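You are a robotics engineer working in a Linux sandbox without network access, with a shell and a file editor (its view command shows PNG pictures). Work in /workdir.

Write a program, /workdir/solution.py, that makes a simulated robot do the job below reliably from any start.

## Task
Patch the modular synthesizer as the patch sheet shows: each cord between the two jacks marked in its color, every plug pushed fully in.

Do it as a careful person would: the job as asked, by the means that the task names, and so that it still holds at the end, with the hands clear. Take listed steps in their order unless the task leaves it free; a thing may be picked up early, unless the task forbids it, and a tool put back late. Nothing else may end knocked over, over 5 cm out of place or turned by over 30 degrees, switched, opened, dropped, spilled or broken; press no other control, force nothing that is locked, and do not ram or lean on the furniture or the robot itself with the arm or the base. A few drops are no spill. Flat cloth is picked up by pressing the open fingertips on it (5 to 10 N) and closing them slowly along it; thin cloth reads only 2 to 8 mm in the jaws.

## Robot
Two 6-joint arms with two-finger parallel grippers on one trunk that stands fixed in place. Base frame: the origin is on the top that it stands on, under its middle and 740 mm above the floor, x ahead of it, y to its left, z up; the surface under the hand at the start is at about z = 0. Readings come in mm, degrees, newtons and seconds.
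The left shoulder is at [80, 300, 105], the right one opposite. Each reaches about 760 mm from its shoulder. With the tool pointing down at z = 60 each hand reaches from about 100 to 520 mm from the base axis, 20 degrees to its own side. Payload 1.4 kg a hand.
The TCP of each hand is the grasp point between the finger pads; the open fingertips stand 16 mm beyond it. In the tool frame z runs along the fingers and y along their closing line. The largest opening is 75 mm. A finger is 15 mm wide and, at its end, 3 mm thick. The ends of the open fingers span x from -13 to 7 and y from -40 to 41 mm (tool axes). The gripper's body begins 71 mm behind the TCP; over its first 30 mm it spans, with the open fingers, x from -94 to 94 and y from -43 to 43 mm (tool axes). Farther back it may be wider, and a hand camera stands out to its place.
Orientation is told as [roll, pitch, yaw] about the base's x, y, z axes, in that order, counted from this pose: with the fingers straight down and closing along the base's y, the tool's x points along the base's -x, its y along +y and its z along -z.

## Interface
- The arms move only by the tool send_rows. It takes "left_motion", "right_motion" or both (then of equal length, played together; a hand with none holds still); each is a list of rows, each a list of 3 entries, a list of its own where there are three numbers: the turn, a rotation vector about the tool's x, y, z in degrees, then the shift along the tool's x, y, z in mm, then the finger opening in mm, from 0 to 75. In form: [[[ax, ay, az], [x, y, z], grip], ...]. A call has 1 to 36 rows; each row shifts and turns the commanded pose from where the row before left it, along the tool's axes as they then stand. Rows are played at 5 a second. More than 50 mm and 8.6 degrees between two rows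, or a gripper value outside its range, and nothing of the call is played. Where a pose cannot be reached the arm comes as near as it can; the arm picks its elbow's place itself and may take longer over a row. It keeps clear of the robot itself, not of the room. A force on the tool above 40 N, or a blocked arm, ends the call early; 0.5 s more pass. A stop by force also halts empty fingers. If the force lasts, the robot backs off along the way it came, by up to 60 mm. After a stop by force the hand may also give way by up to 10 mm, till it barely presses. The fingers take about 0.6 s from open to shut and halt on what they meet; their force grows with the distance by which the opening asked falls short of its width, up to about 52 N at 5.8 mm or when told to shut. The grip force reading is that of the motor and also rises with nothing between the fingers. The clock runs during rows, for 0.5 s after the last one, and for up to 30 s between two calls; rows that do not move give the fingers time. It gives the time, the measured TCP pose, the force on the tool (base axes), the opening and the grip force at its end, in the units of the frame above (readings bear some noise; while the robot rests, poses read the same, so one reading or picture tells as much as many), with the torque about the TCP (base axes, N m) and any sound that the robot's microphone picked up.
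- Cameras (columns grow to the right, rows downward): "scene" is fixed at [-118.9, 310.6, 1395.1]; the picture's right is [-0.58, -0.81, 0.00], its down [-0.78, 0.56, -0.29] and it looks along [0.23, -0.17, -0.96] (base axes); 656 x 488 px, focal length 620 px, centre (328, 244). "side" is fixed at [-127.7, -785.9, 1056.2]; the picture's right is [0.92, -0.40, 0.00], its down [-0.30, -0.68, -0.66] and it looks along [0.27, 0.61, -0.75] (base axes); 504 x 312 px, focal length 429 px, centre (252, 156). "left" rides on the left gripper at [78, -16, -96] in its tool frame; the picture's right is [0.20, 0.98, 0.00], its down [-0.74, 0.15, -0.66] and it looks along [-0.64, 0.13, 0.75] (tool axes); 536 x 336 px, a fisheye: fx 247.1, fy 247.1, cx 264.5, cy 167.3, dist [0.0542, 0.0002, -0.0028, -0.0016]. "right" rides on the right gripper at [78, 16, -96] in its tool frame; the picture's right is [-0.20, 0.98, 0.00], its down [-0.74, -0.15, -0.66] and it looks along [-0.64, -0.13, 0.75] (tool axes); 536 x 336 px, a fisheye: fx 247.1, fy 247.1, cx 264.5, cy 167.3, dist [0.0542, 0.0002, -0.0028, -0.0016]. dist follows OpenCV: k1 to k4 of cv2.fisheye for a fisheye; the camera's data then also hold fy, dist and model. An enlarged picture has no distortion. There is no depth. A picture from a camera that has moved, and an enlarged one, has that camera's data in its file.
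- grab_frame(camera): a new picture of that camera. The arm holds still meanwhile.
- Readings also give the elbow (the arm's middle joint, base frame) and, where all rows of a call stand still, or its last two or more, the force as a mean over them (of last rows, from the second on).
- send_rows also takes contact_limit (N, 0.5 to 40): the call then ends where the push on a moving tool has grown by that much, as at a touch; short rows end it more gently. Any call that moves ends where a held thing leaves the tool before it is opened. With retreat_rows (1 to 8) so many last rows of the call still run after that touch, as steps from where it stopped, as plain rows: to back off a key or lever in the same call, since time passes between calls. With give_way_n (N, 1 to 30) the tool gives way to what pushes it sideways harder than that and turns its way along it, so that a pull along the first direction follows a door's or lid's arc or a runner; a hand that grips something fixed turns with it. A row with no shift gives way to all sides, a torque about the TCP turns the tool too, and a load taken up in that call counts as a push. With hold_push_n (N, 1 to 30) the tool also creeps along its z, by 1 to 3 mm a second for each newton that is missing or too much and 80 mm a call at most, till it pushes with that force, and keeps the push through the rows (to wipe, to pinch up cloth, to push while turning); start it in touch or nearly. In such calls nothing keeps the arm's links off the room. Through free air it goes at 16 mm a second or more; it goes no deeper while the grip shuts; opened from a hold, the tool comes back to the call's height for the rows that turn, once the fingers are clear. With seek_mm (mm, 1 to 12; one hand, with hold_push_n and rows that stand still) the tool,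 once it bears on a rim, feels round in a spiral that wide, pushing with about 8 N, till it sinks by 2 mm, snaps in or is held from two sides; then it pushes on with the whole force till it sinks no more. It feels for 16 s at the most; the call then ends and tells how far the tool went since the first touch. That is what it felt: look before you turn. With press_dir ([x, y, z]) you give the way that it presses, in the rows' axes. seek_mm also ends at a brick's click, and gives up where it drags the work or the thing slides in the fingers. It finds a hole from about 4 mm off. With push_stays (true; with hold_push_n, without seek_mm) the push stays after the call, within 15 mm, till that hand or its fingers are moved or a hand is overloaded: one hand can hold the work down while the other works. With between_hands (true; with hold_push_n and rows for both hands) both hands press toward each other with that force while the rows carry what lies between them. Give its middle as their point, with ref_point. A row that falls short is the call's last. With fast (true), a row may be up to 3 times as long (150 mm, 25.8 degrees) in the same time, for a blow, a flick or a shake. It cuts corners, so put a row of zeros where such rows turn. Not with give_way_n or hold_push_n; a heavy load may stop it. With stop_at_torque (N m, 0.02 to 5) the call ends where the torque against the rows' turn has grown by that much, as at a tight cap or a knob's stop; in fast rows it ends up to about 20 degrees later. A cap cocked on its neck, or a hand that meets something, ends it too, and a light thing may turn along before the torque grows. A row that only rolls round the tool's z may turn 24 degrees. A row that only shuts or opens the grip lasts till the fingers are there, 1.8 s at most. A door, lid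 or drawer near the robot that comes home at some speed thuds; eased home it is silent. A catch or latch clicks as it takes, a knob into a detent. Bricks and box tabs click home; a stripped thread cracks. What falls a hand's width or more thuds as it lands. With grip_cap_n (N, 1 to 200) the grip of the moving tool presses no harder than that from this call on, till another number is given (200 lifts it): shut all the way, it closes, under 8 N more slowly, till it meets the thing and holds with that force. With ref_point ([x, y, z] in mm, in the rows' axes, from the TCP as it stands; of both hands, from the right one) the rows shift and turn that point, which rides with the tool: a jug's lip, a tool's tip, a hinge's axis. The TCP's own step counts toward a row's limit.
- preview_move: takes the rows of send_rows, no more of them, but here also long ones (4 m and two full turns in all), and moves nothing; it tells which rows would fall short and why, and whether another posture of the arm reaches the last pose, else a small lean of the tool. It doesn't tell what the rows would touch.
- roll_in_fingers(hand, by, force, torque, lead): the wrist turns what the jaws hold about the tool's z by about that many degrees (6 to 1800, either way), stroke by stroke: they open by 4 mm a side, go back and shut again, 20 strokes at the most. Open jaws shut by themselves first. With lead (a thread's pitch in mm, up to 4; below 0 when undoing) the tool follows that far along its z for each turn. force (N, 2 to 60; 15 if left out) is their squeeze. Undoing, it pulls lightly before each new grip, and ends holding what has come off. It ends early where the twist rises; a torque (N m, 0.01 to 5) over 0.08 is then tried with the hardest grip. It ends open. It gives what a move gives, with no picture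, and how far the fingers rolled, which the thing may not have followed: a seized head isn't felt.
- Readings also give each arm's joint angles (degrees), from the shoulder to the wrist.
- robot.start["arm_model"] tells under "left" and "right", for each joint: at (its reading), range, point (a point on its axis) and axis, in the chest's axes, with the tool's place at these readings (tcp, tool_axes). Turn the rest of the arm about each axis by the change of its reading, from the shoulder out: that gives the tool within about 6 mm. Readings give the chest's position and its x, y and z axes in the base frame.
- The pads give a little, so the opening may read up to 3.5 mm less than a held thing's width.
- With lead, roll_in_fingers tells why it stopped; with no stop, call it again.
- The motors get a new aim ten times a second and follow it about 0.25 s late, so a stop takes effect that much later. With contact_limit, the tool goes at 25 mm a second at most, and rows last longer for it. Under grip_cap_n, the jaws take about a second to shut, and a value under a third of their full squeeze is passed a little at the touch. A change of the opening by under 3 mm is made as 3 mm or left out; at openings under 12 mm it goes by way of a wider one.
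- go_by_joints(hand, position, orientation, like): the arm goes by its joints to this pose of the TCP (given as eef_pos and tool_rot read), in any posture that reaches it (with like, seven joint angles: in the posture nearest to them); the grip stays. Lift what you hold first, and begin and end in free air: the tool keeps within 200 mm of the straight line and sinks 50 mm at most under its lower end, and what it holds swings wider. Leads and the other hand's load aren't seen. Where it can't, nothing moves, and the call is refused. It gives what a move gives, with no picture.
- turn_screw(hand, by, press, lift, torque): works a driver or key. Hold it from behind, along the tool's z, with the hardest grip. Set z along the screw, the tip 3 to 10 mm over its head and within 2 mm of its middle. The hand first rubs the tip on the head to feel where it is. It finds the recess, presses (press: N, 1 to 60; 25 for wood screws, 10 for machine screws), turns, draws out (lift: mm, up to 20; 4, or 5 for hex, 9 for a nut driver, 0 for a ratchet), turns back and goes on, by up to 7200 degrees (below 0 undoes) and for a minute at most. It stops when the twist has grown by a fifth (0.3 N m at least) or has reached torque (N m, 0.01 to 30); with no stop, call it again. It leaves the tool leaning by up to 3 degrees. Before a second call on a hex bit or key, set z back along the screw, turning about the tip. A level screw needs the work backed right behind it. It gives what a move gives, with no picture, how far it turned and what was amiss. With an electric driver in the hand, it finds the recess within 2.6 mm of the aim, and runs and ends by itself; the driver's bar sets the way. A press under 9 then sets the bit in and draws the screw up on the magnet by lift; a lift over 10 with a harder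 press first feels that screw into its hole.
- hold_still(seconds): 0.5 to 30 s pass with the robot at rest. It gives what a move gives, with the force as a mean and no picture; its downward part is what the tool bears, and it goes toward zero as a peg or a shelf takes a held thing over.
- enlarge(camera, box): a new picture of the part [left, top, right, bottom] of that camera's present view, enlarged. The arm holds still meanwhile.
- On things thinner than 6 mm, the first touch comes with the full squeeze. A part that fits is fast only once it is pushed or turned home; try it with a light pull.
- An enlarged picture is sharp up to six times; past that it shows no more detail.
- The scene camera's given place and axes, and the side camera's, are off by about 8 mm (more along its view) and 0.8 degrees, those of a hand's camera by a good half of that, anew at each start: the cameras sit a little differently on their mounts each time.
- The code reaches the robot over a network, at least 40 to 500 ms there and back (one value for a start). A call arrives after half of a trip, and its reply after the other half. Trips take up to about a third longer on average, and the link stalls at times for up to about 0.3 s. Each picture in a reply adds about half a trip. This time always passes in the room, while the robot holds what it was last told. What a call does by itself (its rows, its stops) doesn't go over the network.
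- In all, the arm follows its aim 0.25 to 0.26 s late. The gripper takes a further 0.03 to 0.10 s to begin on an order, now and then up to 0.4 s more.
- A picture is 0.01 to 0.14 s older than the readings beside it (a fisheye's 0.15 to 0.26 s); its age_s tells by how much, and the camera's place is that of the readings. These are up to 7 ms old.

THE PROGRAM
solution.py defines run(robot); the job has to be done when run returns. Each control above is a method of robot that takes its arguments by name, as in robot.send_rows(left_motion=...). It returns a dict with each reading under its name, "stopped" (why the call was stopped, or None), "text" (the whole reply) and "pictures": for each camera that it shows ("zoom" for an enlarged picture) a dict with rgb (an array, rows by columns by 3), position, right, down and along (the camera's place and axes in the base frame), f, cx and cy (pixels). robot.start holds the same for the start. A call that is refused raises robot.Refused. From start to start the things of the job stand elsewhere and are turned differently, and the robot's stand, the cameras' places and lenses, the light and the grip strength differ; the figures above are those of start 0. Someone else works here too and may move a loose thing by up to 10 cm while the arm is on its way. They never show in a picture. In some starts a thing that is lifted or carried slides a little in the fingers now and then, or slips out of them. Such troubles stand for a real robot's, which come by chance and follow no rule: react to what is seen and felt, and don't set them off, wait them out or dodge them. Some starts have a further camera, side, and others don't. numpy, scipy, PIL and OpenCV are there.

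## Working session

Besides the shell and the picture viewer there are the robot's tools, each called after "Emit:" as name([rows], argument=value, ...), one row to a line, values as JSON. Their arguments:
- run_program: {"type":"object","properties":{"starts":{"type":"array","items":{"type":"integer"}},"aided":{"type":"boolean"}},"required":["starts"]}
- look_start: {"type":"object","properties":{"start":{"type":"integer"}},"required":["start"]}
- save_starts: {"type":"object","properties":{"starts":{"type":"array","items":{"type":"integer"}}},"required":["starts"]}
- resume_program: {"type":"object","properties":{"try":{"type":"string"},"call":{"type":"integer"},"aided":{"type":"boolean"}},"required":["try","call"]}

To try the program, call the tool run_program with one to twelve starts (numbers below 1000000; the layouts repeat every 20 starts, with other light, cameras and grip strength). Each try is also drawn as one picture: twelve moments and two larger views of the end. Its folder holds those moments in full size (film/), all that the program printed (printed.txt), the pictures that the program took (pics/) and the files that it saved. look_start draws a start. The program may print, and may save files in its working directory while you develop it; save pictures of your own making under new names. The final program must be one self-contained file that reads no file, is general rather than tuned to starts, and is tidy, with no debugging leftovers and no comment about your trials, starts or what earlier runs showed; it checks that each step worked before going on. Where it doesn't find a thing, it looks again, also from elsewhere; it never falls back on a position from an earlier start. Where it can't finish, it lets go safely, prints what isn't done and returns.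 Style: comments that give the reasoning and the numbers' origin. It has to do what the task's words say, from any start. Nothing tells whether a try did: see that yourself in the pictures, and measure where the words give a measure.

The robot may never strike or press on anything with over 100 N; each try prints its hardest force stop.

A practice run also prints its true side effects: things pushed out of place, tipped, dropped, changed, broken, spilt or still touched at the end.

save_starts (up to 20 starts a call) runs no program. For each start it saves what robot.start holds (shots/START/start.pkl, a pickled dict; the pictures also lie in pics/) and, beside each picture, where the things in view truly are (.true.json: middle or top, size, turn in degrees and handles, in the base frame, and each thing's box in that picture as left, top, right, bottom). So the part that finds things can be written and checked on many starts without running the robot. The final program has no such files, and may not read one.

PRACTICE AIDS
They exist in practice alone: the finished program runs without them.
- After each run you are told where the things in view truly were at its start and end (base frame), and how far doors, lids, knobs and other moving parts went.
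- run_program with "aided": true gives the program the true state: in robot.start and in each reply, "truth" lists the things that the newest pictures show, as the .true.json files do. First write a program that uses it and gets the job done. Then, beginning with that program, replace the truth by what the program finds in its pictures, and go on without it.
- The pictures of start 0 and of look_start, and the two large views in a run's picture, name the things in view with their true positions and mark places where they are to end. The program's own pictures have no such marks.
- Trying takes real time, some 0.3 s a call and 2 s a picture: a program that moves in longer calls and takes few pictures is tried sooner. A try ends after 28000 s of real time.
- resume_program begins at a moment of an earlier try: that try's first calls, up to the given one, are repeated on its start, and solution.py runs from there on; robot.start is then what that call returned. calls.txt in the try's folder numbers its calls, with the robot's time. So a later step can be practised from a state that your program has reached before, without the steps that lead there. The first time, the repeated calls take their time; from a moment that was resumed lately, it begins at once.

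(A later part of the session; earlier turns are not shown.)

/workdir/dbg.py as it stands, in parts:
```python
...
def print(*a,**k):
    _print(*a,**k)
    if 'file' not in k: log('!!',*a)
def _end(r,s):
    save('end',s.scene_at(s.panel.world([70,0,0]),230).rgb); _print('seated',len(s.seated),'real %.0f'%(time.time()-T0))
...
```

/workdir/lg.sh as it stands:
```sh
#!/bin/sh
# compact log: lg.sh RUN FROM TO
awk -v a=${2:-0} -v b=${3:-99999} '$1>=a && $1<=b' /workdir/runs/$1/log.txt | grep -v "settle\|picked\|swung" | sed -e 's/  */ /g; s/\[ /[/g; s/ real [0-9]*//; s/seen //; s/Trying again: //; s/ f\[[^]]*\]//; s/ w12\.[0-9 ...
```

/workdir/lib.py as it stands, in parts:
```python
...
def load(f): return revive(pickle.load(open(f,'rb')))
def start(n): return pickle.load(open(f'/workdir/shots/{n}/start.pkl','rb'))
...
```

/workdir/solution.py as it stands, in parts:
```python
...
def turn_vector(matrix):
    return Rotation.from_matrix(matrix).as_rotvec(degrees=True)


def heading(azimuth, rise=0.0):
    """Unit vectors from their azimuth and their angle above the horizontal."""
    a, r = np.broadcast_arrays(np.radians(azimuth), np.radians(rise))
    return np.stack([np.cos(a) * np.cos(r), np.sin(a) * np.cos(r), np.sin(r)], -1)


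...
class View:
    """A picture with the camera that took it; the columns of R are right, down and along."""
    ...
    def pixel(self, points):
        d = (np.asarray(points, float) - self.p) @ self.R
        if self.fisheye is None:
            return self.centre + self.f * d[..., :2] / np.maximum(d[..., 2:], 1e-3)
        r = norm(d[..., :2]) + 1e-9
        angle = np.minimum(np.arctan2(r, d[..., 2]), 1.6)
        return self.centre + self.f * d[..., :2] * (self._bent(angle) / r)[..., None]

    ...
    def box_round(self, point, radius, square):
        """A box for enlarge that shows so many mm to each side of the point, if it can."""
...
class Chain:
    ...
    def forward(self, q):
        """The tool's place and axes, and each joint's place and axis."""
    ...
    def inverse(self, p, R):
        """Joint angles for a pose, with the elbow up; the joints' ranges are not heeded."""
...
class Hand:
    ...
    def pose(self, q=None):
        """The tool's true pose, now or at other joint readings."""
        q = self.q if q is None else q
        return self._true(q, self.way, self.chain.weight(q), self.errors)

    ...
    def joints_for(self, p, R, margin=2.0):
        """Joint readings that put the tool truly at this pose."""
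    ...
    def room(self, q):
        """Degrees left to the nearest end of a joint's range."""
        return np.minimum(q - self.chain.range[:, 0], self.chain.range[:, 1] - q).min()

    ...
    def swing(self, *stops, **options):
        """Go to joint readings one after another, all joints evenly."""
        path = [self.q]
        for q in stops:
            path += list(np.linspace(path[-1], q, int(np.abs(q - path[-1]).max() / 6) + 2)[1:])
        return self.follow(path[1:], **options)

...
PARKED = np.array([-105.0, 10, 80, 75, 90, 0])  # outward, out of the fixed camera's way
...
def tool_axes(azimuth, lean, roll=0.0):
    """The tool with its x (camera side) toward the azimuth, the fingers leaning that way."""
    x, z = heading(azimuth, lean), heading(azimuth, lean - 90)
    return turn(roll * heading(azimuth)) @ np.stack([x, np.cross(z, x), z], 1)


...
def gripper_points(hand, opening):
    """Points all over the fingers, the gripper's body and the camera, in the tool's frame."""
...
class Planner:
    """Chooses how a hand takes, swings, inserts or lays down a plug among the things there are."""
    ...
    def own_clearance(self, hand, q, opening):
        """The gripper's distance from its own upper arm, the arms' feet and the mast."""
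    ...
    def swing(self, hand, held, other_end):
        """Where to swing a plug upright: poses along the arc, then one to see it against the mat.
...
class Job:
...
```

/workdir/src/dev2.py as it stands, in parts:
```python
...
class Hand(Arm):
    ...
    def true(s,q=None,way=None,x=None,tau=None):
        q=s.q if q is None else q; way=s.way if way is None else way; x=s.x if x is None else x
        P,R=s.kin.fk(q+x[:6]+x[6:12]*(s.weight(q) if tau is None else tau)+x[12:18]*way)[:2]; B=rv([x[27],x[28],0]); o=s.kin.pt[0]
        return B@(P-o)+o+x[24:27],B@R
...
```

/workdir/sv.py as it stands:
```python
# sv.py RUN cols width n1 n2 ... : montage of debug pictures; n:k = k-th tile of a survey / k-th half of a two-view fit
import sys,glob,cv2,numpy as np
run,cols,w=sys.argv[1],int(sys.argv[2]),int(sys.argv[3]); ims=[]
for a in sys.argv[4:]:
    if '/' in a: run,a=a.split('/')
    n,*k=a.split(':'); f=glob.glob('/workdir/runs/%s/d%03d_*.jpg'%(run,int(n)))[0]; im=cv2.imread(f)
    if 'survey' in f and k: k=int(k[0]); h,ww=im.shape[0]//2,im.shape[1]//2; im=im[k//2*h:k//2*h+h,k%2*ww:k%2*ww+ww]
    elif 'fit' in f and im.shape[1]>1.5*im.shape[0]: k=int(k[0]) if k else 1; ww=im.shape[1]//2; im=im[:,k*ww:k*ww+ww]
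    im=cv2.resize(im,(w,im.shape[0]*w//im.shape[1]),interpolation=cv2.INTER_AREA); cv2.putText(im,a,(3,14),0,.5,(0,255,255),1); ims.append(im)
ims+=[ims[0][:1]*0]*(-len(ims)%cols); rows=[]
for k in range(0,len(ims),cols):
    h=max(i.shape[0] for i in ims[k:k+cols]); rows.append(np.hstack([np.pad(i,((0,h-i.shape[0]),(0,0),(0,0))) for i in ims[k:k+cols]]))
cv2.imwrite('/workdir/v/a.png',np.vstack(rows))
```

View /workdir/start0/pics/000_scene.png

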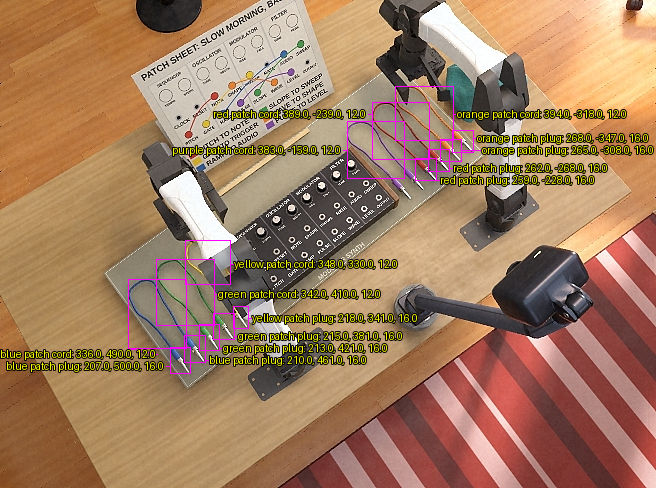

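```bash
cd /workdir && ls runs | tail -8; nproc; free -g; sh lg.sh 016_start0
```

```text
013_start88
014_start0
015_start0
016_start0
016_start155
016_start22
016_start88
017_start22
2
               total        used        free      shared  buff/cache   available
Mem:               3           0           3           0           0           3
Swap:              0           0           0
 | cal left 6 [235.9 66. 61. ] | cal right 6 [235.9 66. 61. ]
89 SURVEY 1 12 of 12 y[11 265 -45] az179 r-10 s0.32 y[11 224 -45] az178 r-9 s0.32 | pick left y[11 224 -45] az178 r-9 s0.32 | fit 2 y[11 227 -45] az180 r-7 s0.39 [1, 1] | fit 3 y[12 228 -46] az179 r-6 s0.34 [1] | fit 4 y[-3.1 -0. 10.2] az0 r14 s0.28 [1] | fit 5 y[-4. -0.8 10.6] az2 r66 s0.20 [1, 1] | insert 1 | back -0.5 6 | push l p[-8.4 111.1 48.8] az 183 tip [-0.2 0.1 -9.6] | heard snap l p[-10.8 114.3 26. ] | back 0.0 7 | seated 1
169 SURVEY 8 11 of 11 y[4 259 -45] az155 r-5 s0.31 | pick left y[4 259 -45] az155 r-5 s0.31 | fit 9 y[5 260 -45] az158 r-5 s0.38 [1, 1] | fit 10 y[6 261 -45] az158 r-3 s0.34 [1] | fit 11 y[-3.1 -0.2 10.9] az0 r8 s0.25 [1] | fit 12 y[-5.6 -0.5 12.8] az1 r52 s0.23 [1, 1] | insert 12 | back 0.0 13 | push l p[33.2 -21.7 46. ] az 183 tip [-0.5 -0.2 -11. ] | heard snap l p[31.6 -18.1 25.1] | back -0.25 14 | seated 12
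250 SURVEY 15 10 of 10 p[10 -265 -45] az180 r-4 s0.27 p[11 -225 -45] az181 r-6 s0.27 | pick right p[11 -225 -45] az181 r-6 s0.27 | fit 16 p[9 -223 -43] az179 r-1 s0.33 [1, 1] | fit 17 p[10 -224 -45] az179 r-2 s0.32 [1] | fit 18 p[-5.2 -0.1 11. ] az360 r7 s0.25 [1] | fit 19 p[-7.7 -0.2 14.4] az0 r60 s0.24 [1, 1] | insert 6 | back 0.0 20 | push r p[-11.1 -109.9 46.5] az 183 tip [2.8 -0.1 -12.6] | heard snap r p[-15.3 -112.4 19.3] | back -0.75 21 | seated 6
346 SURVEY 22 9 of 9 p[29 -248 -45] az205 r-6 s0.30 | pick right p[29 -248 -45] az205 r-6 s0.30 | fit 23 p[29 -248 -45] az205 r-8 s0.32 [1, 1] | fit 24 p[29 -247 -46] az203 r-6 s0.31 [1] | fit 25 p[-4.5 -0.3 9.6] az360 r7 s0.23 [1] | fit 26 p[-8.2 -0.4 12. ] az1 r55 s0.24 [1, 1] | insert 3 | back 0.5 27 | push r p[-12.3 22.4 44.8] az 183 tip [1.5 0.5 -10.8] | heard snap r p[-15.6 20.5 19.5] | back -1.0 28 | seated 3
434 SURVEY 29 8 of 8 r[10 -305 -44] az183 r-10 s0.37 r[11 -345 -45] az185 r-11 s0.33 | pick right r[10 -305 -44] az183 r-10 s0.37 | fit 30 r[8 -304 -43] az181 r-10 s0.39 [1, 1] | fit 31 r[8 -304 -45] az180 r-6 s0.38 [1] | fit 32 r[-5.2 -1.2 10. ] az2 r18 s0.27 [1] | lay right r[205 -60 -45] az100 r0 s0.00
491 SURVEY 33 8 of 8 r[-5 -320 -45] az220 r-7 s0.37 r[206 -62 -45] az90 r-0 s0.36 | pick right r[-5 -320 -45] az220 r-7 s0.37 | fit 34 r[-6 -319 -45] az216 r-8 s0.40 [1, 1] | fit 35 r[-6 -318 -45] az215 r-5 s0.39 [1] | fit 36 r[-4.3 -1.2 10.1] az2 r18 s0.27 [1] | fit 37 r[-4.9 -0.1 10.7] az360 r67 s0.23 [1, 1] | insert 10 | back -1.25 38 | push r p[36.8 60.8 49.5] az 213 tip [-0.8 -0.5 -8.7] | heard snap r p[34.1 57.1 23.7] | back -0.25 39 | seated 10
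580 SURVEY 40 6 of 7 | search 41 | search 42 | search 43 r[72 -19 8] az218 r-2 s0.22 | pick left r[72 -19 8] az218 r-2 s0.22 | fit 44 r[69 -23 2] az218 r-0 s0.14 [0, 0] | !! the red plug is no longer where it was.
638 SURVEY 45 6 of 7 | search 46 | search 47 r[95 36 6] az320 r-34 s0.37 | pick right r[95 36 6] az320 r-34 s0.37 | fit 48 r[91 33 4] az343 r-25 s0.14 [0, 0] | !! the red plug is no longer where it was.
719 SURVEY 49 6 of 7 | search 50 r[92 36 8] az320 r-33 s0.32 | pick right r[92 36 8] az320 r-33 s0.32 | fit 51 r[90 32 15] az336 r-23 s0.17 [0, 0] | !! the red plug is no longer where it was.
777 SURVEY 52 6 of 7 g[11 345 -45] az177 r-14 s0.31 g[11 305 -45] az179 r-11 s0.31 | pick left g[11 305 -45] az179 r-11 s0.31 | fit 53 g[9 307 -45] az181 r-10 s0.34 [1, 1] | fit 54 g[9 308 -45] az180 r-5 s0.31 [1] | fit 55 g[-4.7 -0. 10.8] az2 r15 s0.19 [1] | lay left g[10 260 -45] az120 r0 s0.00
830 SURVEY 56 6 of 7 g[4 345 -45] az138 r-7 s0.34 g[7 263 -45] az138 r-10 s0.32 | pick left g[4 345 -45] az138 r-7 s0.34 | fit 57 g[3 348 -44] az138 r-4 s0.35 [1, 1] | fit 58 g[3 349 -44] az139 r-3 s0.33 [1] | fit 59 g[-4.4 -0. 9.6] az1 r15 s0.19 [1] | fit 60 g[-5. 0.4 8.8] az0 r65 s0.21 [1, 1] | insert 4 | back 1.75 61 | missed: the plug has slid in the fingers | fit 62 g[-6.1 0.1 7.6] az360 r65 s0.20 [1, 1] | insert 4 | back -1.25 63 | push l p[-8. -21.8 44.6] az 183 tip [0.8 0.3 -10.1] | heard snap l p[-9.4 -19.3 19.6] | back -0.25 64 | seated 4
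942 SURVEY 65 5 of 6 g[111 234 -45] az130 r-9 s0.31 | pick left g[111 234 -45] az130 r-9 s0.31 | fit 66 g[111 234 -43] az132 r-5 s0.38 [1, 1] | fit 67 g[112 236 -43] az133 r-7 s0.35 [1] | fit 68 g[-3. 0.3 11.3] az0 r-10 s0.22 [1] | fit 69 g[-8. 2. 4.] az350 r87 s0.13 [0, 0] | !! the green plug is not in the fingers as it should be. | lay left g[10 -260 -45] az220 r0 s0.00
1027 SURVEY 70 5 of 6 g[16 -260 -45] az250 r-15 s0.28 | search 71 | search 72 | search 73 | search 74 | search 75 | search 76 | search 77 | search 78 | search 79 g[96 59 6] az58 r-16 s0.26 | pick left g[96 59 6] az58 r-16 s0.26 | fit 80 g[93 54 8] az54 r-20 s0.08 [0, 0] | !! the green plug is no longer where it was.
1138 SURVEY 81 6 of 6 g[16 -260 -44] az250 r-15 s0.30 | pick right g[16 -260 -44] az250 r-15 s0.30 | fit 82 g[14 -256 -36] az252 r-22 s0.33 [1, 1] | fit 83 g[14 -256 -35] az251 r-22 s0.29 [1] | fit 84 g[-4.7 -1.1 7.5] az359 r31 s0.22 [1] | fit 85 g[-8.8 -1.5 3.5] az357 r37 s0.21 [1, 1] | insert 15 | !! back jack 8 is out of reach. | lay right g[60 -260 -45] az260 r0 s0.00
1210 SURVEY 86 5 of 6 o[11 -423 -44] az188 r-10 s0.29 o[11 -383 -45] az187 r-6 s0.27 | pick right o[11 -383 -45] az187 r-6 s0.27 | fit 87 o[8 -385 -43] az181 r-8 s0.34 [1, 1] | fit 88 o[8 -382 -44] az180 r-5 s0.33 [1] | fit 89 o[-4.8 -0.1 10.8] az0 r15 s0.24 [1] | lay right o[10 -320 -45] az260 r0 s0.00
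1262 SURVEY 90 5 of 6 o[2 -411 -44] az236 r-2 s0.31 o[2 -326 -45] az258 r-8 s0.29 | pick right o[2 -411 -44] az236 r-2 s0.31 | fit 91 o[1 -411 -46] az238 r-5 s0.33 [1, 1] | fit 92 o[2 -410 -45] az237 r-4 s0.31 [1] | fit 93 o[-4.5 -0.2 10.8] az360 r15 s0.25 [1] | fit 94 o[-6.5 -0.3 12.4] az0 r62 s0.21 [1, 1] | insert 5 | back 0.0 95 | push r p[-10.3 -65.3 46.5] az 183 tip [1.8 0.4 -11.7] | heard snap r p[-13.2 -68.3 18.3] | back -0.25 96 | seated 5
1351 SURVEY 97 4 of 5 o[88 -265 -44] az47 r3 s0.22 | pick right o[88 -265 -44] az47 r3 s0.22 True | fit 98 o[86 -265 -41] az49 r11 s0.23 [1, 1] | fit 99 o[88 -266 -41] az49 r11 s0.18 [1] | fit 100 o[-2.3 -0.2 10.2] az180 r-9 s0.14 [0] | !! the orange plug is not in the fingers as it should be. | lay right o[205 -120 -45] az300 r0 s0.00
1412 SURVEY 101 4 of 5 o[201 -106 -45] az204 r-10 s0.30 | search 102 o[205 -104 -45] az223 r5 s0.25 | pick left o[205 -104 -45] az223 r5 s0.25 | fit 103 o[201 -107 -45] az198 r-3 s0.31 [0, 0] | !! the orange plug is no longer where it was.
1463 SURVEY 104 4 of 5 o[201 -106 -45] az204 r-10 s0.30 | pick right o[201 -106 -45] az204 r-10 s0.30 | fit 105 o[201 -108 -45] az197 r-7 s0.29 [1, 1] | fit 106 o[199 -105 -44] az197 r-4 s0.25 [1] | fit 107 o[-3.6 0.1 12.8] az359 r-4 s0.24 [1] | fit 108 o[-4.2 -0.1 13.3] az360 r52 s0.24 [1, 1] | insert 11 | back None 109 | missed: the plug has slid in the fingers | fit 110 o[-5.7 -1.8 13.7] az3 r57 s0.22 [1, 1] | insert 11 | back -1.25 111 | push r p[34.3 24.4 49.5] az 184 tip [0.7 0.3 -9.3] | missed: the plug did not go home in back jack 4 | !! the plug did not go home in back jack 4. | lay right o[10 -260 -45] az240 r0 s0.00
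1614 SURVEY 112 4 of 5 b[10 385 -44] az178 r-9 s0.33 b[10 425 -46] az179 r-0 s0.33 | pick left b[10 385 -44] az178 r-9 s0.33 | fit 113 b[10 387 -44] az179 r-7 s0.35 [1, 1] | fit 114 b[10 387 -45] az179 r-4 s0.33 [1] | fit 115 b[-3.8 0. 10.3] az1 r15 s0.21 [1] | lay left b[10 280 -45] az160 r0 s0.00
1663 SURVEY 116 4 of 5 b[7 431 -45] az137 r-5 s0.36 b[8 277 -45] az166 r-7 s0.32 | pick left b[7 431 -45] az137 r-5 s0.36 | fit 117 b[8 433 -43] az137 r-5 s0.34 [1, 1] | fit 118 b[7 434 -44] az139 r-3 s0.34 [1] | fit 119 b[-3.5 -0.1 9.5] az360 r13 s0.27 [1] | fit 120 b[-4.5 -0.4 9.8] az1 r65 s0.22 [1, 1] | insert 2 | back 0.0 121 | push l p[-8.6 66.1 46.4] az 183 tip [-0.3 -0.3 -11.1] | heard snap l p[-9.6 68.5 27.1] | back 0.0 122 | seated 2
1752 SURVEY 123 3 of 4 b[32 249 -45] az157 r-3 s0.31 | pick left b[32 249 -45] az157 r-3 s0.31 | fit 124 b[33 250 -46] az157 r-2 s0.36 [1, 1] | fit 125 b[34 250 -47] az157 r-2 s0.32 [1] | fit 126 b[-1.9 0.1 9.9] az1 r2 s0.25 [1] | fit 127 b[-4.6 0.1 12.9] az1 r57 s0.25 [1, 1] | insert 14 | back -4.25 128 | missed: the plug has slid in the fingers | fit 129 b[-5.1 0.3 12.6] az0 r61 s0.22 [1, 1] | insert 14 | back -4.25 130 | missed: the plug has slid in the fingers | !! the plug has slid in the fingers. | lay left b[60 280 -45] az140 r0 s0.00
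1856 SURVEY 131 3 of 4 b[67 271 -45] az152 r-13 s0.34 | search 132 b[71 271 -45] az151 r-7 s0.34 | pick left b[71 271 -45] az151 r-7 s0.34 | fit 133 b[68 270 -42] az150 r-12 s0.35 [1, 1] | fit 134 b[67 271 -43] az151 r-10 s0.33 [1] | fit 135 b[-4. 0.4 9.3] az1 r15 s0.23 [1] | fit 136 b[-6.1 0.5 12.1] az0 r61 s0.23 [1, 1] | insert 14 | back 1.25 137 | push l p[35.2 -109.9 45.8] az 184 tip [0.7 0.5 -12.2] | back 3.75 138 | NOT SEATED 14
1946 SURVEY 139 2 of 4 | search 140 | search 141 | search 142 | search 143 | search 144 | search 145 | search 146 | search 147 b[24 -31 6] az45 r-18 s0.24 | pick left b[24 -31 6] az45 r-18 s0.24 | fit 148 b[23 -32 15] az51 r8 s0.08 [0, 0] | !! the blue plug is no longer where it was.
2052 SURVEY 149 2 of 4 | search 150 b[25 -87 8] az49 r-24 s0.26 | pick left b[25 -87 8] az49 r-24 s0.26 | fit 151 b[27 -85 9] az46 r-20 s0.10 [0, 0] | !! the blue plug is no longer where it was.
2099 SURVEY 152 2 of 4 | search 153 b[22 -30 7] az46 r-22 s0.24 | !! the blue plug cannot be reached.
2124 SURVEY 154 2 of 4 o[12 -223 -45] az149 r-8 s0.29 | search 155 o[130 -184 7] az135 r6 s0.19 | pick right o[130 -184 7] az135 r6 s0.19 | fit 156 o[128 -173 2] az125 r-1 s0.18 [1, 0] | !! the orange plug cannot be taken where it lies.
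2159 SURVEY 157 2 of 4 g[39 -252 -45] az35 r8 s0.28 | search 158 g[47 -250 -45] az29 r-7 s0.33 | pick left g[47 -250 -45] az29 r-7 s0.33 | fit 159 g[36 -249 -35] az47 r14 s0.21 [0, 0] | !! the green plug is no longer where it was.
2214 SURVEY 160 2 of 4 | search 161 | search 162 | search 163 | search 164 | search 165 | search 166 | search 167 | search 168 | search 169 | search 170 | search 171 | search 172 | search 173 | search 174 | !! no loose red plug was found.
2382 SURVEY 175 2 of 4 | search 176 b[47 33 7] az34 r-9 s0.21 | pick left b[47 33 7] az34 r-9 s0.21 | fit 177 b[45 39 5] az34 r-9 s0.06 [0, 0] | !! the blue plug is no longer where it was.
2434 SURVEY 178 2 of 4
```

```bash
cd /workdir && python3 - <<'E'
import glob,cv2,numpy as np
ims=[cv2.imread(glob.glob('runs/016_start%d/d*_end.jpg'%s)[0]) for s in (0,22,155,88)]
cv2.imwrite('v/a.png',np.vstack([np.hstack(ims[:2]),np.hstack(ims[2:])]))
E
```

```text
(no output)
```

View /workdir/v/a.png

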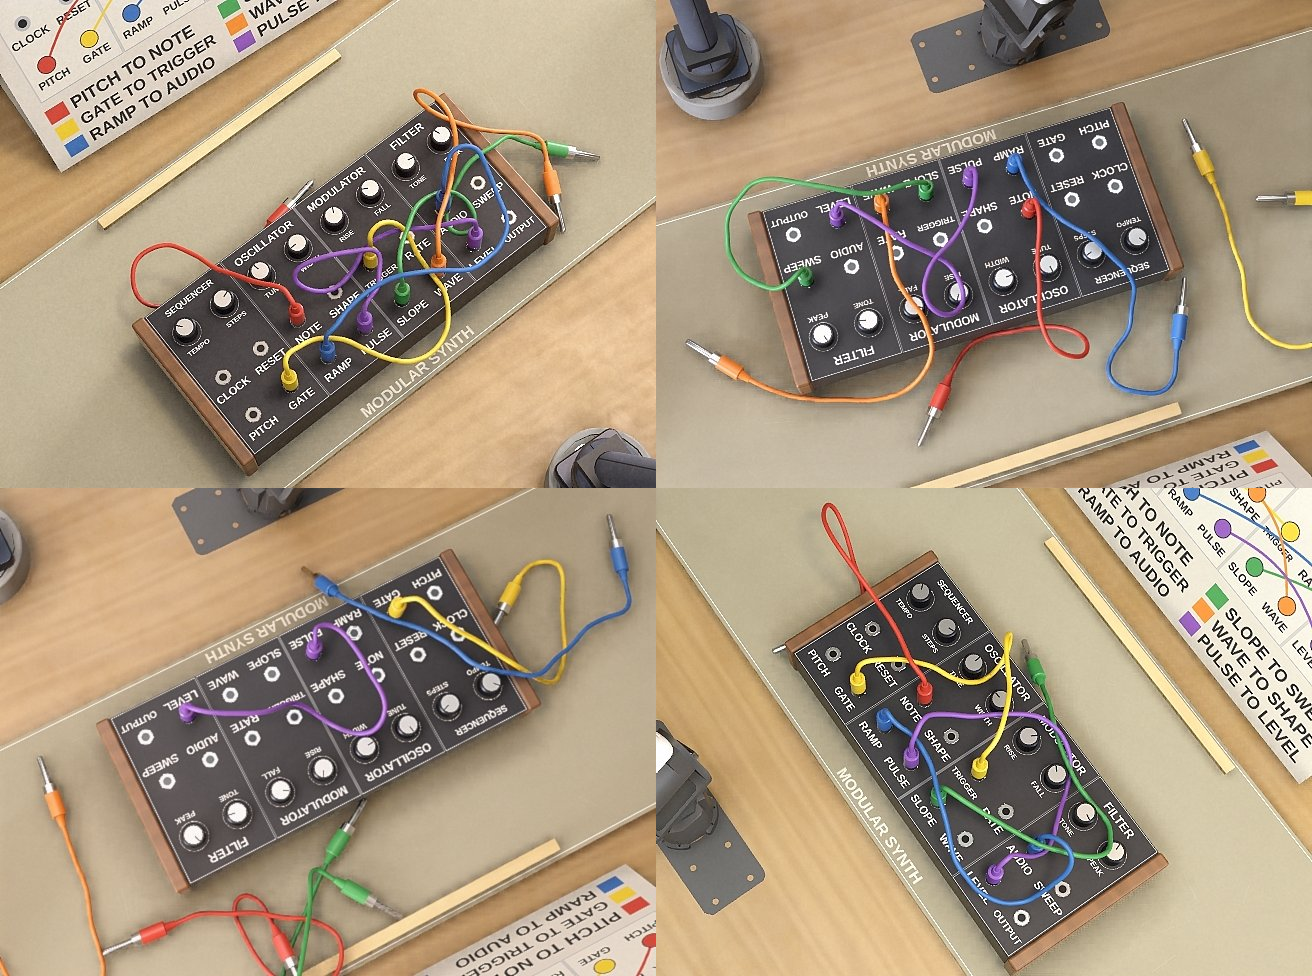

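```bash
cd /workdir && sh lg.sh 016_start155 0 1500 | cut -c1-520; python3 - <<'E'
import json,glob,pickle
j=json.load(open(glob.glob('shots/0/pics/*scene*.true.json')[0]))
print(str(j)[:900])
d=pickle.load(open('runs/017_start22/prev.pkl','rb'))
import collections,re
print(collections.Counter(re.sub(r'[-\d.]+','N',x[2])[:230] for x in d).most_common(5))
E
```

```text
 | cal left 6 [248.7 227.3 61. ] | cal right 6 [248.7 227.3 61. ]
106 SURVEY 1 12 of 12 y[9 265 -45] az180 r-6 s0.30 y[9 225 -45] az181 r-7 s0.30 | pick left y[9 225 -45] az181 r-7 s0.30 | fit 2 y[8 225 -44] az181 r-8 s0.37 [1, 1] | fit 3 y[8 226 -45] az180 r-6 s0.33 [1] | fit 4 y[-2.9 1.4 12. ] az0 r9 s0.24 [1] | fit 5 y[-2.9 0.4 11.3] az2 r62 s0.24 [1, 1] | insert 1 | back 1.0 6 | push l p[-9. 114.6 47.8] az 150 tip [-1.2 0.7 -11.1] | heard snap l p[-15.9 112. 22.9] | back 0.5 7 | seated 1
192 SURVEY 8 11 of 11 y[58 248 -45] az157 r-7 s0.30 | pick left y[58 248 -45] az157 r-7 s0.30 | fit 9 y[59 248 -41] az154 r-14 s0.36 [1, 1] | fit 10 y[58 249 -42] az153 r-12 s0.32 [1] | fit 11 y[-3.1 1.6 8.3] az0 r10 s0.24 [1] | fit 12 y[-6.6 3.1 4.3] az1 r56 s0.15 [0, 0] | !! the yellow plug is not in the fingers as it should be. | lay left y[110 260 -45] az140 r0 s0.00
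262 SURVEY 13 11 of 11 y[109 257 -45] az152 r-1 s0.31 | search 14 y[112 258 -45] az148 r-2 s0.33 | pick left y[112 258 -45] az148 r-2 s0.33 | fit 15 y[109 257 -43] az151 r-8 s0.35 [1, 1] | fit 16 y[109 257 -45] az151 r-5 s0.32 [1] | fit 17 y[-5. 1.3 9.2] az1 r14 s0.23 [1] | fit 18 y[-7.6 3.4 5.5] az1 r67 s0.14 [0, 0] | !! the yellow plug is not in the fingers as it should be. | lay left y[10 260 -45] az160 r0 s0.00
335 SURVEY 19 11 of 11 y[19 251 -45] az170 r-10 s0.30 | pick left y[19 251 -45] az170 r-10 s0.30 | fit 20 y[17 250 -39] az170 r-14 s0.36 [1, 1] | fit 21 y[16 252 -40] az168 r-14 s0.31 [1] | fit 22 y[-5.1 2.5 7.5] az359 r27 s0.20 [1] | fit 23 y[-6.4 1. 12.1] az1 r51 s0.24 [1, 1] | insert 12 | back None 24 | missed: the plug has slid in the fingers | fit 25 y[-7.3 0.7 12.5] az1 r52 s0.24 [1, 1] | insert 12 | back 0.25 26 | push l p[32.3 -21.6 43.3] az 179 tip [-0.4 1.3 -12.6] | missed: the plug did not go home in bac
459 SURVEY 27 11 of 11 p[9 -226 -45] az183 r-8 s0.28 p[9 -265 -45] az178 r-6 s0.27 | pick left p[9 -226 -45] az183 r-8 s0.28 | fit 28 p[9 -224 -45] az178 r-1 s0.33 [1, 1] | fit 29 p[10 -223 -46] az180 r-3 s0.29 [1] | fit 30 p[-2. 1.4 10.7] az1 r7 s0.23 [1] | fit 31 p[-4.3 1. 12.6] az1 r62 s0.22 [1, 1] | insert 6 | back -0.5 32 | push l p[-11.2 -110. 48. ] az 180 tip [-0.4 1. -11.4] | heard snap l p[-16.2 -111.1 27.4] | back 0.0 33 | seated 6
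550 SURVEY 34 10 of 10 p[41 -254 -46] az219 r-6 s0.27 | pick left p[41 -254 -46] az219 r-6 s0.27 | fit 35 p[42 -252 -45] az218 r-12 s0.33 [1, 1] | fit 36 p[43 -252 -45] az219 r-12 s0.28 [1] | fit 37 p[-1.4 1.6 10.3] az359 r11 s0.23 [1] | fit 38 p[-5.7 1.2 15.7] az0 r56 s0.24 [1, 1] | insert 3 | back 0.25 39 | push l p[-12.3 19.5 48.1] az 189 tip [1.1 1.1 -12. ] | heard snap l p[-20.9 12.9 21. ] | back -0.25 40 | seated 3
640 SURVEY 41 9 of 9 g[9 305 -45] az179 r-4 s0.29 g[8 345 -45] az175 r-3 s0.28 | pick left g[9 305 -45] az179 r-4 s0.29 | fit 42 g[9 305 -47] az181 r-9 s0.33 [1, 1] | fit 43 g[8 307 -47] az180 r-7 s0.27 [1] | fit 44 g[0.2 1.1 12. ] az1 r14 s0.20 [1] | lay left g[205 60 -45] az280 r0 s0.00
700 SURVEY 45 9 of 9 g[209 57 -45] az279 r-5 s0.29 g[6 339 -45] az140 r1 s0.28 | pick left g[6 339 -45] az140 r1 s0.28 | fit 46 g[6 340 -45] az138 r-6 s0.34 [1, 1] | fit 47 g[6 341 -45] az139 r-4 s0.31 [1] | fit 48 g[-1.4 0.9 10.7] az0 r14 s0.21 [1] | fit 49 g[-5. 2.7 7.4] az3 r69 s0.14 [0, 0] | !! the green plug is not in the fingers as it should be. | lay left g[205 150 -45] az100 r0 s0.00
782 SURVEY 50 9 of 9 g[196 30 -45] az142 r-0 s0.29 g[217 145 -45] az126 r-2 s0.28 | search 51 g[194 31 -44] az148 r2 s0.29 g[216 146 -45] az125 r-9 s0.29 | pick left g[216 146 -45] az125 r-9 s0.29 | fit 52 g[217 146 -46] az124 r-6 s0.28 [1, 1] | fit 53 g[217 146 -47] az124 r-6 s0.29 [1] | fit 54 g[2.5 0.4 14. ] az0 r18 s0.22 [1] | fit 55 g[-1.4 0.5 19.5] az2 r61 s0.22 [1, 1] | insert 4 | back 0.5 56 | push l p[-11. -19.9 56.7] az 181 tip [-0. 2.1 -10.2] | missed: the plug did not go home in front jack 5 | fit 57 g[
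927 SURVEY 60 9 of 9 g[145 7 -45] az95 r4 s0.31 g[-58 -16 -45] az305 r3 s0.22 | pick right g[-58 -16 -45] az305 r3 s0.22 | fit 61 g[-51 -17 -27] az310 r-11 s0.18 [1, 1] | fit 62 g[-49 -15 -27] az310 r-9 s0.11 [0] | !! the green plug is no longer where it was.
970 SURVEY 63 9 of 9 g[146 7 -46] az88 r-5 s0.31 g[-58 -15 -45] az115 r-12 s0.22 | search 64 | search 65 | search 66 | search 67 | search 68 | search 69 g[-47 -13 -45] az322 r1 s0.29 g[-33 -24 -46] az327 r-6 s0.26 | pick right g[-47 -13 -45] az322 r1 s0.29 | fit 70 g[-51 -10 -34] az326 r8 s0.21 [1, 1] | fit 71 g[-55 -9 -33] az325 r10 s0.17 [1] | fit 72 g[0.2 -2.1 8.9] az3 r-13 s0.19 [1] | lay right g[10 -240 -45] az180 r0 s0.00
1084 SURVEY 73 9 of 9 g[152 -43 -45] az81 r0 s0.30 g[13 -235 -45] az58 r-5 s0.29 | pick left g[13 -235 -45] az58 r-5 s0.29 | fit 74 g[14 -235 -43] az60 r-4 s0.31 [1, 1] | fit 75 g[14 -234 -44] az60 r-3 s0.28 [1] | fit 76 g[-1.2 0.4 11.9] az1 r15 s0.17 [0] | !! the green plug is not in the fingers as it should be. | lay left g[205 -30 -45] az60 r0 s0.00
1148 SURVEY 77 9 of 9 g[166 -36 -45] az122 r-5 s0.33 g[216 -38 -45] az52 r-2 s0.25 | search 78 g[166 -36 -45] az123 r-3 s0.30 g[217 -37 -45] az51 r6 s0.27 | pick left g[166 -36 -45] az123 r-3 s0.30 | fit 79 g[167 -37 -43] az120 r-11 s0.33 [1, 1] | fit 80 g[167 -36 -46] az121 r-13 s0.34 [1] | fit 81 g[1.1 -0.5 11.2] az359 r26 s0.07 [0] | !! the green plug is not in the fingers as it should be.
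1198 SURVEY 82 9 of 9 g[166 -36 -45] az123 r1 s0.33 g[216 -38 -45] az40 r-3 s0.26 | pick left g[166 -36 -45] az123 r1 s0.33 | fit 83 g[165 -35 -42] az123 r-3 s0.33 [1, 1] | fit 84 g[167 -33 -43] az122 r-3 s0.31 [1] | fit 85 g[8.6 -3.1 13.8] az359 r21 s0.10 [0] | !! the green plug is not in the fingers as it should be.
1240 SURVEY 86 9 of 9 r[9 -345 -45] az179 r-6 s0.35 r[9 -305 -45] az182 r-1 s0.34 | pick left r[9 -305 -45] az182 r-1 s0.34 | fit 87 r[11 -306 -47] az178 r-5 s0.37 [1, 1] | fit 88 r[10 -305 -47] az179 r-5 s0.33 [1] | fit 89 r[3.2 0.4 15.4] az0 r7 s0.25 [1] | lay left r[205 -150 -45] az260 r0 s0.00
1307 SURVEY 90 9 of 9 r[-9 -329 -45] az219 r0 s0.35 r[200 -160 -45] az298 r-3 s0.34 | pick left r[-9 -329 -45] az219 r0 s0.35 | fit 91 r[-9 -330 -43] az219 r-3 s0.37 [1, 1] | fit 92 r[-10 -329 -45] az219 r-4 s0.35 [1] | fit 93 r[-4.8 2. 9.3] az359 r16 s0.20 [1] | fit 94 r[-5.6 2.2 4.5] az360 r35 s0.20 [1, 1] | insert 10 | back -1.25 95 | missed: the plug did not enter back jack 3 | fit 96 r[-6.8 1.9 4.7] az0 r40 s0.21 [0, 0] | !! the red plug is not in the fingers as it should be. | lay left r[160 -240 -45] az200 r
1477 SURVEY 97 9 of 9 r[215 -113 -45] az357 r-6 s0.38 r[152 -238 -45] az251 r-2 s0.34 | search 98 r[216 -112 -44] az328 r-2 s0.25 | search 99 r[152 -237 -45] az252 r-1 s0.40 r[219 -112 -45] az25 r4 s0.29 | pick left r[152 -237 -45] az252 r-1 s0.40
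{'time_s': 0.0, 'things': [{'name': 'red patch cord', 'centre': [389.0, -239.0, 12.0], 'corners': [[459.0, -263.0, 11.0], [456.0, -213.0, 11.0], [293.0, -225.0, 16.0], [296.0, -265.0, 16.0]], 'top_z': 16.0, 'box': [372, 102, 429, 159]}, {'name': 'red patch plug', 'centre': [259.0, -228.0, 16.0], 'size': [14.0, 14.0, 72.0], 'yaw': -86.0, 'tilt': 90, 'foot_top_z': [9.0, 23.0], 'box': [415, 158, 436, 180]}, {'name': 'red patch plug', 'centre': [262.0, -268.0, 16.0], 'size': [14.0, 14.0, 72.0], 'yaw': -86.0, 'tilt': 90, 'foot_top_z': [9.0, 23.0], 'box': [428, 149, 449, 171]}, {'name': 'yellow patch cord', 'centre': [348.0, 330.0, 12.0], 'corners': [[420.0, 313.0, 11.0], [417.0, 358.0, 11.0], [252.0, 343.0, 16.0], [255.0, 303.0, 16.0]], 'top_z': 16.0, 'box': [185, 240, 230, 284]}, {'name': 'yellow patch plug', 'centre': [218.0, 341.0, 16.0], 'size': [14.0, 14.0, 72.0], 'yaw': -86.0, 'tilt': 9
[('every row is in reach', 219), ("left hand would fall short: row N (row N: the arm would meet the robot's body; short by N mm and N degrees; no clear posture reaches the last pose from here; it does with the tool turned by [N, N, N] degrees about the base axes)", 41)]
```

```bash
cd /workdir && python3 sv.py 016_start155 4 330 5 12 18 49 76 81 85 94 24 26 55 56
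```

```text
(no output)
```

View /workdir/v/a.png

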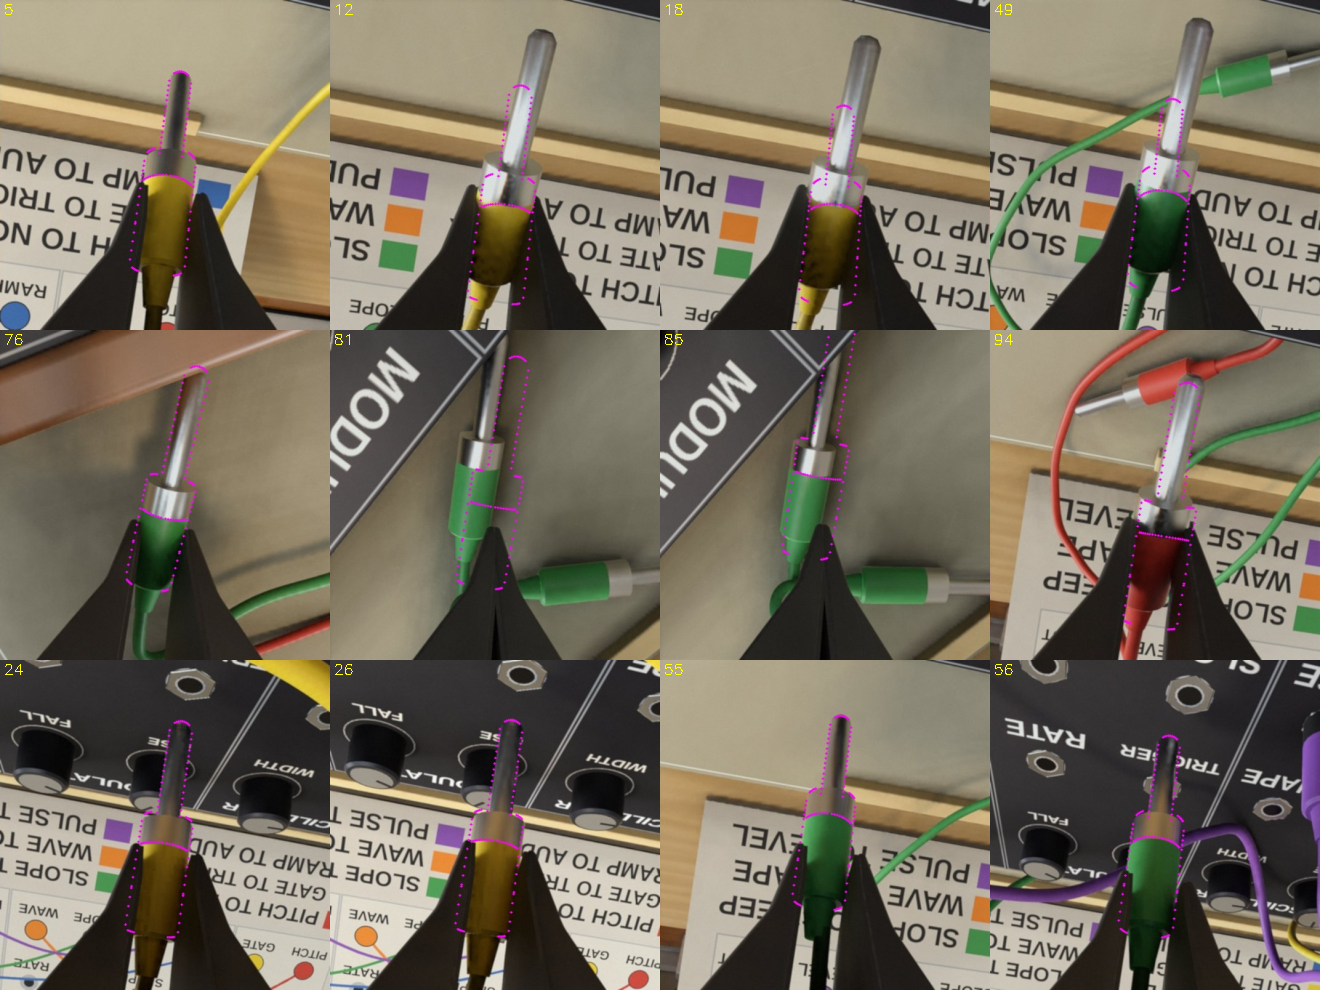

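```bash
cd /workdir && cat m/*.py > solution.py && cat >> solution.py <<'E'

import pickle
def run(robot):
    job=Job(robot); L,Rr=job.hands
    L.swing(L.q + [0, 0, -12, -8, 0, 0], PARKED)
    out=[]
    for k,(az,lean) in enumerate(((160,0),(250,0),(70,0))):
        p=np.array([330,-300,150.]); R=tool_axes(az,lean)
        try: Rr.swing(Rr.joints_for(p,R),opening=14)
        except Trouble as e: print(e); continue
        v=View(robot.start['pictures']['side'])
        z=View(robot.enlarge(camera='side',box=v.box_round(p+[0,0,70],130,True))['pictures']['zoom'])
        P,Q=Rr.pose(); im=z.rgb.copy()
        for u in z.pixel(P+gripper_points(Rr,14)@Q.T): cv2.circle(im,tuple(int(x) for x in u),2,(255,0,255),-1)
        cv2.imwrite('g%d.png'%k,im[...,::-1])
    # self collision samples
    rng=np.random.default_rng(1); h=L
    h.swing(np.array([0,30,80,60,90,0.]))
    pl=Planner(None,job.hands,None); data=[]
    while len(data)<700:
        r=rng.uniform(95,230); a=rng.uniform(-60,45)
        p=h.chain.points[0]*[1,1,0]+r*heading(a)+[0,0,rng.choice([25,85,115,150])+rng.uniform(-5,5)]
        R=tool_axes(180+a+rng.uniform(-110,110),rng.uniform(-35,12) )
        q=h.chain.inverse(p,R)
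        if h.room(q)<2: continue
        g=pl.own_clearance(h,q,26)
        if g>60 or g<-15: continue
        P,Q=h.chain.forward(q)[:2]; p0,R0=h.aim
        mid=np.r_[q[0],30,80,60,q[4],q[5]]; P1,Q1=h.chain.forward(mid)[:2]
        rows=[[turn_vector(R0.T@Q1).tolist(),((P1-p0)@R0).tolist(),26],[turn_vector(Q1.T@Q).tolist(),((P-P1)@Q1).tolist(),26]]
        t=robot.preview_move(left_motion=rows)['text']; data.append((q,g,t))
    pickle.dump(data,open('prev.pkl','wb'))
    print(sum('short' in d[2] for d in data))
E
python3 - <<'E'
import pickle,numpy as np
np.set_printoptions(precision=0,suppress=True,linewidth=160)
d=pickle.load(open('/workdir/runs/017_start22/prev.pkl','rb'))
for q,g,t in [x for x in d if 'short' in x[2]][:6]: print(q,round(g),t[:170])
E
```

```text
[-68. -54. 133.  72.  67. -17.] -7 left hand would fall short: row 1 (row 1: the arm would meet the robot's body; short by 18.0 mm and 4.0 degrees; no clear posture reaches the last pose from here; it does
[ 43. -48. 163.  28. 117.  15.] -6 left hand would fall short: row 1 (row 1: the arm would meet the robot's body; short by 23.0 mm and 6.0 degrees; no clear posture reaches the last pose from here; it does
[ 14. -33. 150.  64. 100.  61.] 5 left hand would fall short: row 1 (row 1: the arm would meet the robot's body; short by 24.0 mm and 4.0 degrees; no clear posture reaches the last pose from here; it does
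[ 22. -45. 142.  67.  95.  64.] 31 left hand would fall short: row 1 (row 1: the arm would meet the robot's body; short by 5.0 mm and 1.0 degrees; no clear posture reaches the last pose from here; it does 
[  2. -69. 161.  58. 111.  43.] -15 left hand would fall short: row 1 (row 1: the arm would meet the robot's body; short by 16.0 mm and 4.0 degrees; no clear posture reaches the last pose from here; it does
[-43. -42. 154.  55.  67. -44.] -7 left hand would fall short: row 1 (row 1: the arm would meet the robot's body; short by 78.0 mm and 9.0 degrees; no clear posture reaches the last pose from here; it does
```

Emit:
run_program(starts=[0])

```text
start 0: the program ran to its end; ended at 112 s after 710 calls; force stops 0; side effects: none; picture: runs/018_start0/film.png
truly, at the start (base frame, mm): red patch cord middle [389.0, -239.0, 12.0]; red patch plug middle [259.0, -228.0, 16.0], turned -86.0 degrees; red patch plug middle [262.0, -268.0, 16.0], turned -86.0 degrees; yellow patch cord middle [348.0, 330.0, 12.0]; yellow patch plug middle [218.0, 341.0, 16.0], turned -86.0 degrees; yellow patch plug middle [221.0, 301.0, 16.0], turned -86.0 degrees; blue patch cord middle [336.0, 490.0, 12.0]; blue patch plug middle [207.0, 500.0, 16.0], turned -86.0 degrees; blue patch plug middle [210.0, 461.0, 16.0], turned -86.0 degrees; green patch cord middle [342.0, 410.0, 12.0]; green patch plug middle [213.0, 421.0, 16.0], turned -86.0 degrees; green patch plug middle [215.0, 381.0, 16.0], turned -86.0 degrees; orange patch cord middle [394.0, -318.0, 12.0]; orange patch plug middle [265.0, -308.0, 16.0], turned -86.0 degrees; orange patch plug middle [268.0, -347.0, 16.0], turned -86.0 degrees; purple patch cord middle [383.0, -159.0, 12.0]
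truly, at the end (base frame, mm): red patch cord middle [389.0, -239.0, 12.0]; red patch plug middle [259.0, -228.0, 16.0], turned -86.0 degrees; red patch plug middle [262.0, -268.0, 16.0], turned -86.0 degrees; yellow patch cord middle [348.0, 330.0, 12.0]; yellow patch plug middle [218.0, 341.0, 16.0], turned -86.0 degrees; yellow patch plug middle [221.0, 301.0, 16.0], turned -86.0 degrees; blue patch cord middle [336.0, 490.0, 12.0]; blue patch plug middle [207.0, 500.0, 16.0], turned -86.0 degrees; blue patch plug middle [210.0, 461.0, 16.0], turned -86.0 degrees; green patch cord middle [342.0, 410.0, 12.0]; green patch plug middle [213.0, 421.0, 16.0], turned -86.0 degrees; green patch plug middle [215.0, 381.0, 16.0], turned -86.0 degrees; orange patch cord middle [394.0, -318.0, 12.0]; orange patch plug middle [265.0, -308.0, 16.0], turned -86.0 degrees; orange patch plug middle [268.0, -347.0, 16.0], turned -86.0 degrees; purple patch cord middle [383.0, -159.0, 12.0]
152
```

```bash
cd /workdir && python3 - <<'E'
import glob,cv2,numpy as np
ims=[cv2.imread(f) for f in sorted(glob.glob('runs/018_start0/g*.png'))]
print([i.shape for i in ims])
cv2.imwrite('v/a.png',np.hstack([cv2.resize(i,(440,440*i.shape[0]//i.shape[1])) for i in ims]))
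E
```

```text
[(312, 504, 3), (312, 504, 3), (312, 504, 3)]
```

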